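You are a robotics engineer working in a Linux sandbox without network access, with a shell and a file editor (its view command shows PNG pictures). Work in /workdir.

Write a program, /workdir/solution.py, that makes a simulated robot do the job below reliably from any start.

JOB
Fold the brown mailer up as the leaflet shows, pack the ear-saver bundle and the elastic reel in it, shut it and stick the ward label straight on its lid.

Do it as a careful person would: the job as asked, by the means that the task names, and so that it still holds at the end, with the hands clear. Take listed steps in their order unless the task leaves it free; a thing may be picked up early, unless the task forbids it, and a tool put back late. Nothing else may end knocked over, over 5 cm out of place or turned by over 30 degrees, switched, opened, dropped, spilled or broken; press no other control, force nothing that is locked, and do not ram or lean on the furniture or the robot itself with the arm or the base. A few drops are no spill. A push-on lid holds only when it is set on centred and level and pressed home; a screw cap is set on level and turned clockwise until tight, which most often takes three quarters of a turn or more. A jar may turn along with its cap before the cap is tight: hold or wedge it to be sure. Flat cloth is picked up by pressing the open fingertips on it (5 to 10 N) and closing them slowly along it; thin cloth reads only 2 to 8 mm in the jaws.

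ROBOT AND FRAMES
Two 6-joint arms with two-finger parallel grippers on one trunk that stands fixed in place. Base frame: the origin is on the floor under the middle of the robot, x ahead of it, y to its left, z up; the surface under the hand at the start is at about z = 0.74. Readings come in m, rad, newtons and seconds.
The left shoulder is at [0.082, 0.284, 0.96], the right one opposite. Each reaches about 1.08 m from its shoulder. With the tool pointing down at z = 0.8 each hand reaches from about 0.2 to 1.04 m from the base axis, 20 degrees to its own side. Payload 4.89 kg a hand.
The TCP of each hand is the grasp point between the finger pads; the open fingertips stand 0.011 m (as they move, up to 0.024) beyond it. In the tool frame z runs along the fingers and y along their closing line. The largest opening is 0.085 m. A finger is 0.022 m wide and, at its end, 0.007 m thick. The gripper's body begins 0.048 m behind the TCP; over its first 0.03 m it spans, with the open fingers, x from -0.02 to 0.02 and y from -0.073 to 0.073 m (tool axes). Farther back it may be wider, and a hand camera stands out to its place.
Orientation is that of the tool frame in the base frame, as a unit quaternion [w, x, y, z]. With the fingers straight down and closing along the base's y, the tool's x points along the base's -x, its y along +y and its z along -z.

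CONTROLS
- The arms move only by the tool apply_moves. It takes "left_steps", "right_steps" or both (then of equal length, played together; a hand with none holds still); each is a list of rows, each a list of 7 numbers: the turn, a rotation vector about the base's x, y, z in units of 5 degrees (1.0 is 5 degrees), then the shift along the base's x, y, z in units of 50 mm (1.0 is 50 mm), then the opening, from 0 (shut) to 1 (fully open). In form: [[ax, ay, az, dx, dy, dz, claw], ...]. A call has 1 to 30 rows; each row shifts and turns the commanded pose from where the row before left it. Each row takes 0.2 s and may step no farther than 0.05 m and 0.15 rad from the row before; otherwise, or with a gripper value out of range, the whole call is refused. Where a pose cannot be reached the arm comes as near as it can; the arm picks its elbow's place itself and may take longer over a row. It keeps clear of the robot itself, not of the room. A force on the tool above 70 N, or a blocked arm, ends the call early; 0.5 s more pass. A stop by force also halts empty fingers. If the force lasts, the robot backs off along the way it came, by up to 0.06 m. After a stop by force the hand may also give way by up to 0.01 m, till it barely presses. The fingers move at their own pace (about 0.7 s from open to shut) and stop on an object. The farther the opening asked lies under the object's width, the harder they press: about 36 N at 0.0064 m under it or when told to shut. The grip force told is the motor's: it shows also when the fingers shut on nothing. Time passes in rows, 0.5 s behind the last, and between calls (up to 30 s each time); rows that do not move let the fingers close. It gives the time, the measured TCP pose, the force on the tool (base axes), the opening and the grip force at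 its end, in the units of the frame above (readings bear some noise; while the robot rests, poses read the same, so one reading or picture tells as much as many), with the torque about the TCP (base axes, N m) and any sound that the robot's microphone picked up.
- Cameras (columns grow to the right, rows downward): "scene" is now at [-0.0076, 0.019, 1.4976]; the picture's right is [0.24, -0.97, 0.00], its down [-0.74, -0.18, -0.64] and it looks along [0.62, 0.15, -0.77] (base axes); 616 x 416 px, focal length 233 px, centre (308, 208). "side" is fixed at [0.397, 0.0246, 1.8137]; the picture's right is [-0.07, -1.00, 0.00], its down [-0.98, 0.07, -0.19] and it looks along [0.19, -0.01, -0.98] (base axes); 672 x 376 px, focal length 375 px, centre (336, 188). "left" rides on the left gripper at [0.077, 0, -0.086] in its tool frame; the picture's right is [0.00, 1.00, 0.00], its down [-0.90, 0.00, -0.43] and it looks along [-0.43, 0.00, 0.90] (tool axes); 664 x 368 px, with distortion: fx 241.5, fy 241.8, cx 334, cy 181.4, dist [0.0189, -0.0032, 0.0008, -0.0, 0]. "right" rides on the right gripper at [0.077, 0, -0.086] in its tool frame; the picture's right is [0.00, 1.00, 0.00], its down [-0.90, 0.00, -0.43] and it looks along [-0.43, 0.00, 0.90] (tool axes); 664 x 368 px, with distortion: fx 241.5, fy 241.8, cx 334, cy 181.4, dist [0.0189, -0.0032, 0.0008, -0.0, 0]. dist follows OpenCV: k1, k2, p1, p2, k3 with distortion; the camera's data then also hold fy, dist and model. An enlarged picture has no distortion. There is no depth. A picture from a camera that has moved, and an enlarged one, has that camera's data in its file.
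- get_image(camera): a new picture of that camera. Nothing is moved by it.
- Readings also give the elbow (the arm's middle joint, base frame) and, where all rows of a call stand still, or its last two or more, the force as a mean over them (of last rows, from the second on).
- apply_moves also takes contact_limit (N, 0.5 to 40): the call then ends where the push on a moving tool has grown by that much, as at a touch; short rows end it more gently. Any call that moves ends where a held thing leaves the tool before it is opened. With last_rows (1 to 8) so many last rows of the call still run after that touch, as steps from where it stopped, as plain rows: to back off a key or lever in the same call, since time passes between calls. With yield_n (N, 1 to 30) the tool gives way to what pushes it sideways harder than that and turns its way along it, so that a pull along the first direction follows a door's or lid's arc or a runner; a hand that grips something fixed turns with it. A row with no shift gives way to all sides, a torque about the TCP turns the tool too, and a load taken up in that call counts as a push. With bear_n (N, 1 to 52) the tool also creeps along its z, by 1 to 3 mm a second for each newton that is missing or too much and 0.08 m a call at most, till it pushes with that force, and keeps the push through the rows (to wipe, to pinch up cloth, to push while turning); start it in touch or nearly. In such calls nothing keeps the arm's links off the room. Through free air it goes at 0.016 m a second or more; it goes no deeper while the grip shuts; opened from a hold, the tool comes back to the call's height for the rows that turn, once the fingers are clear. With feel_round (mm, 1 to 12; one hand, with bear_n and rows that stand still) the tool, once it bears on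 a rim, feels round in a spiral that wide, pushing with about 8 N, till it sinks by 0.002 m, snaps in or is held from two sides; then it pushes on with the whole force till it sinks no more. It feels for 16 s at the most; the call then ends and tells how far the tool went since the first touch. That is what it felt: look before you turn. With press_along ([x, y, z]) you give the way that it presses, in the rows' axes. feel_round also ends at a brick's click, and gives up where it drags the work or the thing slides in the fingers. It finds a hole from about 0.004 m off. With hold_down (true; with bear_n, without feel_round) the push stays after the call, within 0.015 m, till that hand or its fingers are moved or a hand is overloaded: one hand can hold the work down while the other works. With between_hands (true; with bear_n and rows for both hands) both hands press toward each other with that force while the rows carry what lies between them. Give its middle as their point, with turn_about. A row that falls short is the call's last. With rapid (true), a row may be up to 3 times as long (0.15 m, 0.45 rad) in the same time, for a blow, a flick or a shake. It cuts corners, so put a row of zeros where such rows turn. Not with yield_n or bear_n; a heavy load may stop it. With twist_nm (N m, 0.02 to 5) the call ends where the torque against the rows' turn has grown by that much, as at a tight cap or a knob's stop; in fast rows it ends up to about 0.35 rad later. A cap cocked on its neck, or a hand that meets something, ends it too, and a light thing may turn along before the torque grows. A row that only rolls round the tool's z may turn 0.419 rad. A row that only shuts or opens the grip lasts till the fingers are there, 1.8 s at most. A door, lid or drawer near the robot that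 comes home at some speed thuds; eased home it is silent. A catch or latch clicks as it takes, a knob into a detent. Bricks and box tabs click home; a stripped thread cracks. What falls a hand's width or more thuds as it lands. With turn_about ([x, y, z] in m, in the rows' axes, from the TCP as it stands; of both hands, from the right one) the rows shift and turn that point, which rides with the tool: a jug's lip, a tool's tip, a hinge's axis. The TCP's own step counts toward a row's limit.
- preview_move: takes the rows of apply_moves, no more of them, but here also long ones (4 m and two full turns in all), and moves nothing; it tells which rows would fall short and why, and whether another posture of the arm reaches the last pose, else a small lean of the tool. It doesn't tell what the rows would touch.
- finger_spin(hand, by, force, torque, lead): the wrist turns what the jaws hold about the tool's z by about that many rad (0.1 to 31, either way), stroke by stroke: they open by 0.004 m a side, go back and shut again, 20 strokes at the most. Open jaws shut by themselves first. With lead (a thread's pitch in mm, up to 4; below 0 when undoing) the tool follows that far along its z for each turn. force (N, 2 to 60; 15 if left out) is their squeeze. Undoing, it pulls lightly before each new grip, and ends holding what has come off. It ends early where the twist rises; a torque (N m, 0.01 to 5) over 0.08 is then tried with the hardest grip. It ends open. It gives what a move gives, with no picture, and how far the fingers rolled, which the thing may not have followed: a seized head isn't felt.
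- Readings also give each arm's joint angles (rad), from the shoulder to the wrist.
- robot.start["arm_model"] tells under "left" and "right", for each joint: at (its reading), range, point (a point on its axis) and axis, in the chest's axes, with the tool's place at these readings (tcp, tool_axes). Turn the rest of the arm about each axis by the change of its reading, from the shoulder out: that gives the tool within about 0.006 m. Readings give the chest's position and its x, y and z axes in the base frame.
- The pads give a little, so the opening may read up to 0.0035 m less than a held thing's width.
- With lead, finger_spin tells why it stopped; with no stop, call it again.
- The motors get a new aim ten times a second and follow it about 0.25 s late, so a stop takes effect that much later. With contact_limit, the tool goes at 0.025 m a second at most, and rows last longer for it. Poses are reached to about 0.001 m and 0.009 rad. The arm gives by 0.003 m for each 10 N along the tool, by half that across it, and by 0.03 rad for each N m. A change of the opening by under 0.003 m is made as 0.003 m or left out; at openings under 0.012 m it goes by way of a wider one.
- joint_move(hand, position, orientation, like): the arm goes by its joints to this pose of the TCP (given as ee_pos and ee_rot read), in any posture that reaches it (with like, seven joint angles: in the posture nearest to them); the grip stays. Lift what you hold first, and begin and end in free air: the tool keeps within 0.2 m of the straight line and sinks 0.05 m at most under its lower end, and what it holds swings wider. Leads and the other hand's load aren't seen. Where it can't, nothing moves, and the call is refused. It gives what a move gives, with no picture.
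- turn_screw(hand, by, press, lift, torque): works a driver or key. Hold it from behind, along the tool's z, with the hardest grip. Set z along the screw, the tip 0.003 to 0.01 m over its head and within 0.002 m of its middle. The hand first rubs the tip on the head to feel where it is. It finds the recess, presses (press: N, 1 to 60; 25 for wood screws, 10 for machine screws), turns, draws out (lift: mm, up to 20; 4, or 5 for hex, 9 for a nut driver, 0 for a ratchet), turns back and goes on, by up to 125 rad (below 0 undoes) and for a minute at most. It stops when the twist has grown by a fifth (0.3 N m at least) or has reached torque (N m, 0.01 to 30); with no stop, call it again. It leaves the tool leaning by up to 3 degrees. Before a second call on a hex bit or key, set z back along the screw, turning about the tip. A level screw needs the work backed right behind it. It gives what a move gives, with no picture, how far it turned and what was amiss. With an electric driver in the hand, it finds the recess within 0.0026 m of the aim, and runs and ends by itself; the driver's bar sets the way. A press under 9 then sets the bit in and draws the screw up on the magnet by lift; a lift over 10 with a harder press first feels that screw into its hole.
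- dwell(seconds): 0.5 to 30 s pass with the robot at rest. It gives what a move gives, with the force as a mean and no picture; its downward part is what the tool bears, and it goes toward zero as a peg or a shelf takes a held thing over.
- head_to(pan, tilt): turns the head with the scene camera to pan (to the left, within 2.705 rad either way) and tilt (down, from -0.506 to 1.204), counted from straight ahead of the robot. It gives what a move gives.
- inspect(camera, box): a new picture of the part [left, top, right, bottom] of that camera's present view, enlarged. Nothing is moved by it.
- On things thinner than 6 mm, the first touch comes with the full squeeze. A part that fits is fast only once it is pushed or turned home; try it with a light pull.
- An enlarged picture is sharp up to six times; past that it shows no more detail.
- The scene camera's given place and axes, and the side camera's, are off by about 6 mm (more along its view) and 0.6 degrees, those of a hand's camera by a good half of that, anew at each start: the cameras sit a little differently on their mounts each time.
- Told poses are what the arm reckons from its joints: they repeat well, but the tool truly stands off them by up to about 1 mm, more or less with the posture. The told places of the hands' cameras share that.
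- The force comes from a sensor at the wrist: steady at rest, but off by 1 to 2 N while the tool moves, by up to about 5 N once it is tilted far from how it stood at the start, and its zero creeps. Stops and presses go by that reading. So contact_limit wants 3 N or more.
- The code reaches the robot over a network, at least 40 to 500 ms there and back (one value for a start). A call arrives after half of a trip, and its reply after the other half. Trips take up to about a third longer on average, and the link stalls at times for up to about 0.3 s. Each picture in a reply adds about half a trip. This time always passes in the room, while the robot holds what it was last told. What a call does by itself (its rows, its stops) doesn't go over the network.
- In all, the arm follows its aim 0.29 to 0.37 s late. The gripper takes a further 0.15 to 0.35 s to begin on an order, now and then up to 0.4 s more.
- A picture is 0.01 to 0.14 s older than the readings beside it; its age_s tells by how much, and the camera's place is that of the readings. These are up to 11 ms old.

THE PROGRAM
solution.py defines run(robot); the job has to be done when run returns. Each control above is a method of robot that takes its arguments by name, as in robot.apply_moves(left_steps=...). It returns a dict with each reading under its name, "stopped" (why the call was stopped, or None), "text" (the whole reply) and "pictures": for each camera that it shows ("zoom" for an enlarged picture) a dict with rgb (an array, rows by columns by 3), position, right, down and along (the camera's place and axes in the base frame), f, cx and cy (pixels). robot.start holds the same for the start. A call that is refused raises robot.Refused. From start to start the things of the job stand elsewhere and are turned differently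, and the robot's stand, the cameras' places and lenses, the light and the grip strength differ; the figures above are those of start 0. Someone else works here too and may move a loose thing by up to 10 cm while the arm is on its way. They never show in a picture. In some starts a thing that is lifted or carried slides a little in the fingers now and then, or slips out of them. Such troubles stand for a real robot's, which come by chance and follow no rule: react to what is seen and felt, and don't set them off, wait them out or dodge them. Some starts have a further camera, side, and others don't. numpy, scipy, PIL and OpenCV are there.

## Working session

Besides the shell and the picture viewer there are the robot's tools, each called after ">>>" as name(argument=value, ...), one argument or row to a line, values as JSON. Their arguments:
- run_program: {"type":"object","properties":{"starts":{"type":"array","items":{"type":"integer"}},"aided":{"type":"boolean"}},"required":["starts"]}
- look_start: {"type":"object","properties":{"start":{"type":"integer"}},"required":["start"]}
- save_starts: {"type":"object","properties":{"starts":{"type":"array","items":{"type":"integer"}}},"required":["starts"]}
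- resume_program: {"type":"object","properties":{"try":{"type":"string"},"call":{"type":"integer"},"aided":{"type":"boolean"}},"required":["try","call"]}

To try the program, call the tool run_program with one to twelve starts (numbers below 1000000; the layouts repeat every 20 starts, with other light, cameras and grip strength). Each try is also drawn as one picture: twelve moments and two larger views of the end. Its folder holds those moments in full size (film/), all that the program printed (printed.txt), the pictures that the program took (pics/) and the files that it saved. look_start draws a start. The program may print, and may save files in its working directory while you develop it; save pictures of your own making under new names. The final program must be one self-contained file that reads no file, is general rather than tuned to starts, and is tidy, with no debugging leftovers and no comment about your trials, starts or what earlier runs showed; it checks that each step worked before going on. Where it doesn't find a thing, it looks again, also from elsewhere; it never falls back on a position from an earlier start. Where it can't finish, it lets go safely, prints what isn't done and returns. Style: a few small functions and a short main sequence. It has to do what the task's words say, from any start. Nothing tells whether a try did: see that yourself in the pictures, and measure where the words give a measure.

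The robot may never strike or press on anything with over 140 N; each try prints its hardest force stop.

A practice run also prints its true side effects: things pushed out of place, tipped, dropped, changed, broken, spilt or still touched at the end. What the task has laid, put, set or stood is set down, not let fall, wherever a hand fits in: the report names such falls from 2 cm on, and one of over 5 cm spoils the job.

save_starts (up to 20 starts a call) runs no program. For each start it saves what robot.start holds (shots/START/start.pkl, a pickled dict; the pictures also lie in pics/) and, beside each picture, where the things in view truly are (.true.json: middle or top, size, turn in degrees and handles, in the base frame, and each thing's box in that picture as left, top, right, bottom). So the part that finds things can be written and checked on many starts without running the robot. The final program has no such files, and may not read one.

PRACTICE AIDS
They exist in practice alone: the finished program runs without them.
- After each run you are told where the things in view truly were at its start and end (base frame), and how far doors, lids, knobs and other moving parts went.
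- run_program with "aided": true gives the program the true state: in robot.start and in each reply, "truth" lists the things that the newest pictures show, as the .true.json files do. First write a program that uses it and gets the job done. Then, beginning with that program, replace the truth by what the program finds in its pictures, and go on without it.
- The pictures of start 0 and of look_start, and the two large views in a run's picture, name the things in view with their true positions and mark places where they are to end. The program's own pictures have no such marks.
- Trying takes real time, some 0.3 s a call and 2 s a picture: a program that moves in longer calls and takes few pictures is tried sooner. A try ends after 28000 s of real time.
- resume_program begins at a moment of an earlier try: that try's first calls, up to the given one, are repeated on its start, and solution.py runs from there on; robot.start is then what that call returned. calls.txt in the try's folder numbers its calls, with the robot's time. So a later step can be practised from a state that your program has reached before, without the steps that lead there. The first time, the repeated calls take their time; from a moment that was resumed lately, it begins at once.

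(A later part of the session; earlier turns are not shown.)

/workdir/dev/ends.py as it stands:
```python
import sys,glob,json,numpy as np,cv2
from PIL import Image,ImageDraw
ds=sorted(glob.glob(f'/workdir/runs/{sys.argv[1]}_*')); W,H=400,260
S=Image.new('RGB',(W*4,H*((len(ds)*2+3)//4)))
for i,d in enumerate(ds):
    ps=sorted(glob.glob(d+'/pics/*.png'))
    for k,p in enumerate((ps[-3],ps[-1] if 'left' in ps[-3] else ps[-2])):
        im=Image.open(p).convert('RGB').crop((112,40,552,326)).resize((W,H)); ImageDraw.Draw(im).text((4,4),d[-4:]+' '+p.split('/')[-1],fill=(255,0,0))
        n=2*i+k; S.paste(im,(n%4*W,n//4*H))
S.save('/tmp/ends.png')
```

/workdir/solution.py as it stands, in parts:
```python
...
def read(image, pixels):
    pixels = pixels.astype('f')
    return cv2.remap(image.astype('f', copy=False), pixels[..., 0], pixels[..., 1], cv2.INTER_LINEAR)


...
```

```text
truly, parts that move: brown mailer tuck flap turns from 90 (shut) to 0 (open) degrees: -0 at the start, -0 to 113.3 on the way, 88.1 at the end; brown mailer lid turns from 90 (shut) to 0 (open) degrees: -0 at the start, -1.3 to 91.5 on the way, 91.5 at the end; brown mailer left lid wing turns from 90 (shut) to 0 (open) degrees: 0 at the start, 0 to 172 on the way, 103.2 at the end; brown mailer right lid wing turns from 90 (shut) to 0 (open) degrees: 0 at the start, 0 to 172 on the way, 103.2 at the end; brown mailer back wall turns from 90 (shut) to 0 (open) degrees: -0 at the start, -0.1 to 156.3 on the way, 90.9 at the end; brown mailer left back ear turns from 90 (shut) to 0 (open) degrees: 0 at the start, -59.5 to 152.1 on the way, 89.5 at the end; brown mailer right front ear turns from 90 (shut) to 0 (open) degrees: -0 at the start, -0 to 162 on the way, 89.5 at the end; brown mailer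 right back ear turns from 90 (shut) to 0 (open) degrees: 0 at the start, -59.5 to 155.1 on the way, 89.5 at the end
Done: finding the things.
Done: folding front and back wall.
Done: folding the side walls.
Done: packing.
Done: shutting the lid.
Done: sticking the label on.
The mailer is folded, packed, shut and labelled.

start 2034: the program ran to its end; ended at 769 s after 314 calls; force stops 0; side effects: none; picture: runs/083_start2034/film.png
truly, at the start (base frame, m): brown mailer middle [0.561, -0.001, 0.741], turned -65.0 degrees; ear-saver bundle middle [0.587, 0.301, 0.749], turned 50.0 degrees; brown mailer inside top [0.564, 0.001, 0.743], turned -65.0 degrees; elastic reel middle [0.515, 0.365, 0.749], turned -49.0 degrees; ward label middle [0.782, -0.295, 0.815], turned -75.0 degrees; brown mailer right inner wall middle [0.646, -0.186, 0.741], turned to 0.0 degrees (shut 90.0, open 0.0); brown mailer right front ear middle [0.534, -0.15, 0.741], turned to -0.0 degrees (shut 90.0, open 0.0); brown mailer right wall top middle [0.632, -0.155, 0.741], turned to 0.0 degrees (shut 90.0, open 0.0); brown mailer right outer wall middle [0.617, -0.123, 0.741], turned to -0.0 degrees (shut 90.0, open 0.0); brown mailer right back ear middle [0.692, -0.078, 0.741], turned to 0.0 degrees (shut 90.0, open 0.0); brown mailer front wall middle [0.481, -0.037, 0.741], turned to 0.0 degrees (shut 90.0, open 0.0); label feeder middle [0.828, -0.283, 0.777], turned -75.0 degrees; small stock carton middle [0.7, 0.544, 0.785], turned -45.0 degrees; brown mailer left lid wing middle [0.671, 0.177, 0.741], turned to 0.0 degrees (shut 90.0, open 0.0); brown mailer right lid wing middle [0.768, -0.032, 0.741], turned to 0.0 degrees (shut 90.0, open 0.0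); brown mailer back wall middle [0.641, 0.036, 0.741], turned to -0.0 degrees (shut 90.0, open 0.0)
truly, at the end (base frame, m): brown mailer middle [0.546, -0.008, 0.741], turned -83.0 degrees; ear-saver bundle middle [0.52, -0.01, 0.752], turned -83.0 degrees; brown mailer inside top [0.55, -0.008, 0.743], turned -83.0 degrees; elastic reel middle [0.564, -0.007, 0.752], turned -127.0 degrees; ward label middle [0.544, -0.029, 0.804], turned -82.0 degrees; brown mailer left wall top middle [0.533, 0.091, 0.804], turned to 92.5 degrees (shut 90.0, open 0.0); brown mailer right wall top middle [0.559, -0.108, 0.804], turned to 94.2 degrees (shut 90.0, open 0.0); brown mailer left front ear middle [0.502, 0.087, 0.772], turned to 89.5 degrees (shut 90.0, open 0.0); brown mailer right front ear middle [0.527, -0.112, 0.772], turned to 89.5 degrees (shut 90.0, open 0.0); brown mailer left outer wall middle [0.533, 0.094, 0.773], turned to 89.6 degrees (shut 90.0, open 0.0); brown mailer right outer wall middle [0.559, -0.111, 0.773], turned to 89.6 degrees (shut 90.0, open 0.0); brown mailer left lid wing middle [0.536, 0.078, 0.78], turned to 103.2 degrees (shut 90.0, open 0.0); brown mailer left inner wall middle [0.534, 0.087, 0.773], turned to 86.9 degrees (shut 90.0, open 0.0); brown mailer right lid wing middle [0.558, -0.094, 0.78], turned to 103.2 degrees (shut 90.0, open 0.0); brown mailer right inner wall middle [0.558, -0.104, 0.773], turned to 85.1 degrees (shut 90.0, open 0.0); brown mailer left back ear middle [0.564, 0.095, 0.771], turned to 89.5 degrees (shut 90.0, open 0.0)
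truly, parts that move: brown mailer right inner wall turns from 90 (shut) to 0 (open) degrees: 0 at the start, 0 to 97.5 on the way, 85.1 at the end; brown mailer right front ear turns from 90 (shut) to 0 (open) degrees: -0 at the start, -1.8 to 158.9 on the way, 89.5 at the end; brown mailer right wall top turns from 90 (shut) to 0 (open) degrees: 0 at the start, 0 to 99.1 on the way, 94.2 at the end; brown mailer right outer wall turns from 90 (shut) to 0 (open) degrees: -0 at the start, -0 to 90.4 on the way, 89.6 at the end; brown mailer right back ear turns from 90 (shut) to 0 (open) degrees: 0 at the start, -62.9 to 157.1 on the way, 89.5 at the end; brown mailer front wall turns from 90 (shut) to 0 (open) degrees: 0 at the start, 0 to 135.7 on the way, 89.4 at the end; brown mailer left lid wing turns from 90 (shut) to 0 (open) degrees: 0 at the start, 0 to 172 on the way, 103.2 at the end; brown mailer right lid wing turns from 90 (shut) to 0 (open) degrees: 0 at the start, 0 to 172 on the way, 103.2 at the end
Done: finding the things.
Done: folding front and back wall.
Done: folding the side walls.
Done: packing.
Done: shutting the lid.
Done: sticking the label on.
The mailer is folded, packed, shut and labelled.

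start 2037: the program ran to its end; ended at 675 s after 272 calls; force stops 0; side effects: none; picture: runs/083_start2037/film.png
truly, at the start (base frame, m): brown mailer middle [0.6, -0.079, 0.741], turned -17.0 degrees; ear-saver bundle middle [0.386, 0.08, 0.749], turned 46.0 degrees; brown mailer inside top [0.601, -0.075, 0.743], turned -17.0 degrees; elastic reel middle [0.302, 0.121, 0.749], turned -177.0 degrees; ward label middle [0.881, -0.221, 0.815], turned -31.0 degrees; brown mailer right front ear middle [0.694, -0.199, 0.741], turned to -0.0 degrees (shut 90.0, open 0.0); brown mailer front wall middle [0.574, -0.163, 0.741], turned to 0.0 degrees (shut 90.0, open 0.0); brown mailer left lid wing middle [0.541, 0.122, 0.741], turned to 0.0 degrees (shut 90.0, open 0.0); brown mailer right outer wall middle [0.729, -0.119, 0.741], turned to -0.0 degrees (shut 90.0, open 0.0); brown mailer right wall top middle [0.762, -0.129, 0.741], turned to 0.0 degrees (shut 90.0, open 0.0); brown mailer right inner wall middle [0.795, -0.139, 0.741], turned to 0.0 degrees (shut 90.0, open 0.0); brown mailer left back ear middle [0.506, 0.04, 0.741], turned to 0.0 degrees (shut 90.0, open 0.0); brown mailer tuck flap middle [0.675, 0.167, 0.741], turned to -0.0 degrees (shut 90.0, open 0.0); brown mailer lid middle [0.651, 0.088, 0.741], turned to -0.0 degrees (shut 90.0, open 0.0); brown mailer left front ear middle [0.455, -0.125, 0.741], turned to -0.0 degrees (shut 90.0, open 0.0); label feeder middle [0.906, -0.179, 0.777], turned -31.0 degrees
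truly, at the end (base frame, m): brown mailer middle [0.647, -0.144, 0.741], turned -71.0 degrees; ear-saver bundle middle [0.621, -0.151, 0.752], turned -70.0 degrees; brown mailer inside top [0.651, -0.143, 0.743], turned -71.0 degrees; elastic reel middle [0.665, -0.137, 0.752], turned -128.0 degrees; ward label middle [0.651, -0.162, 0.804], turned -70.0 degrees; brown mailer left wall top middle [0.613, -0.05, 0.804], turned to 92.4 degrees (shut 90.0, open 0.0); brown mailer right wall top middle [0.68, -0.239, 0.804], turned to 93.1 degrees (shut 90.0, open 0.0); brown mailer left front ear middle [0.584, -0.06, 0.772], turned to 89.5 degrees (shut 90.0, open 0.0); brown mailer right front ear middle [0.65, -0.249, 0.772], turned to 89.5 degrees (shut 90.0, open 0.0); brown mailer left outer wall middle [0.612, -0.046, 0.773], turned to 89.6 degrees (shut 90.0, open 0.0); brown mailer right outer wall middle [0.681, -0.242, 0.773], turned to 89.6 degrees (shut 90.0, open 0.0); brown mailer left lid wing middle [0.619, -0.062, 0.78], turned to 103.2 degrees (shut 90.0, open 0.0); brown mailer left inner wall middle [0.615, -0.053, 0.773], turned to 87.0 degrees (shut 90.0, open 0.0); brown mailer right lid wing middle [0.677, -0.225, 0.78], turned to 103.2 degrees (shut 90.0, open 0.0); brown mailer right inner wall middle [0.679, -0.235, 0.773], turned to 86.3 degrees (shut 90.0, open 0.0); brown mailer left back ear middle [0.643, -0.039, 0.771], turned to 89.5 degrees (shut 90.0, open 0.0)
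truly, parts that move: brown mailer right front ear turns from 90 (shut) to 0 (open) degrees: -0 at the start, -0.1 to 160 on the way, 89.5 at the end; brown mailer front wall turns from 90 (shut) to 0 (open) degrees: 0 at the start, -0.4 to 132.3 on the way, 89.4 at the end; brown mailer left lid wing turns from 90 (shut) to 0 (open) degrees: 0 at the start, 0 to 172 on the way, 103.2 at the end; brown mailer right outer wall turns from 90 (shut) to 0 (open) degrees: -0 at the start, -0.1 to 90.4 on the way, 89.6 at the end; brown mailer right wall top turns from 90 (shut) to 0 (open) degrees: 0 at the start, -0.8 to 98.1 on the way, 93.1 at the end; brown mailer right inner wall turns from 90 (shut) to 0 (open) degrees: 0 at the start, 0 to 99.1 on the way, 86.3 at the end; brown mailer left back ear turns from 90 (shut) to 0 (open) degrees: 0 at the start, -59.7 to 152.6 on the way, 89.5 at the end; brown mailer tuck flap turns from 90 (shut) to 0 (open) degrees: -0 at the start, -0 to 113 on the way, 88.1 at the end
Done: finding the things.
Done: folding front and back wall.
Done: folding the side walls.
Done: packing.
Done: shutting the lid.
Done: sticking the label on.
The mailer is folded, packed, shut and labelled.
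```

```bash
cd /workdir; cmp solution.py dev/final_v3.py && echo same; python -c "import ast;ast.parse(open('solution.py').read());print('parses')"; timeout 60 python dev/ends.py 083; ls -la /tmp/ends.png
```

```text
same
parses
-rw-r--r-- 1 agent agent 2700129 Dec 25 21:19 /tmp/ends.png
```

View /tmp/ends.png

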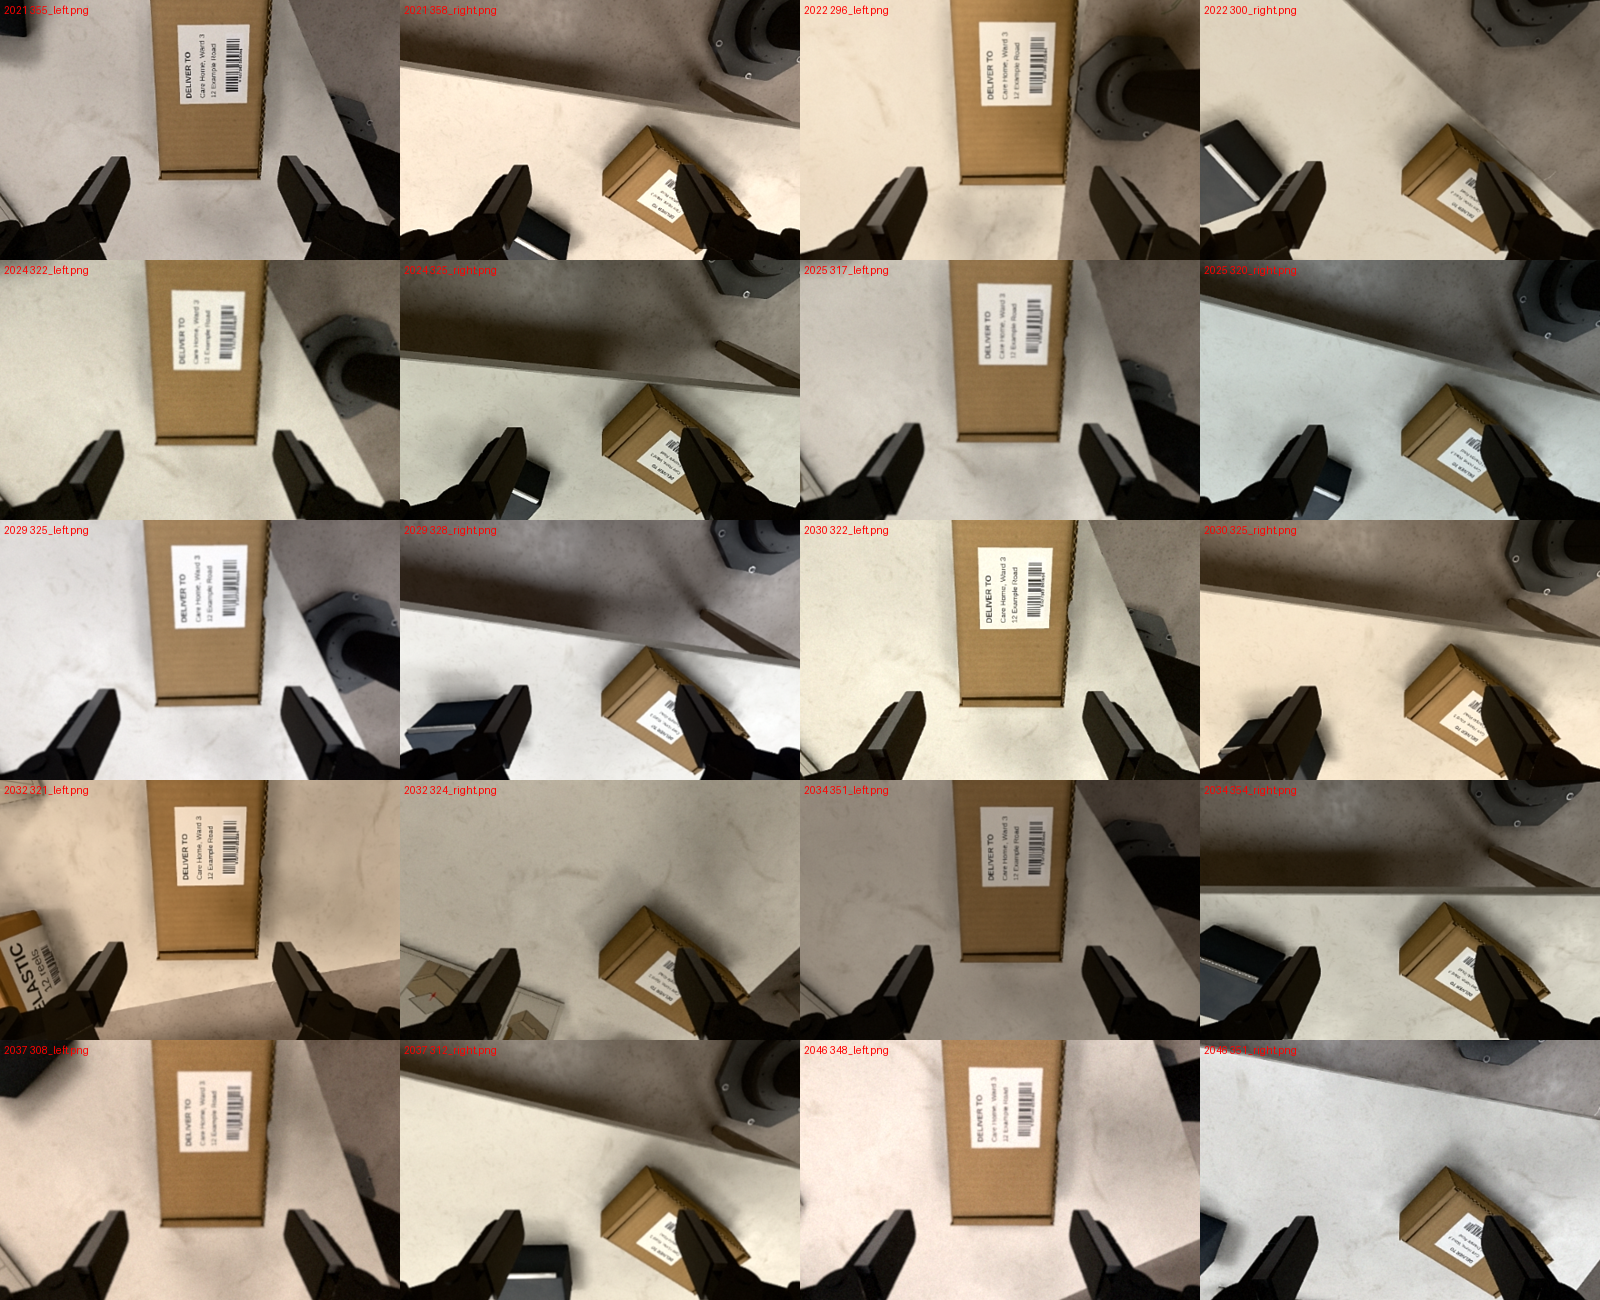

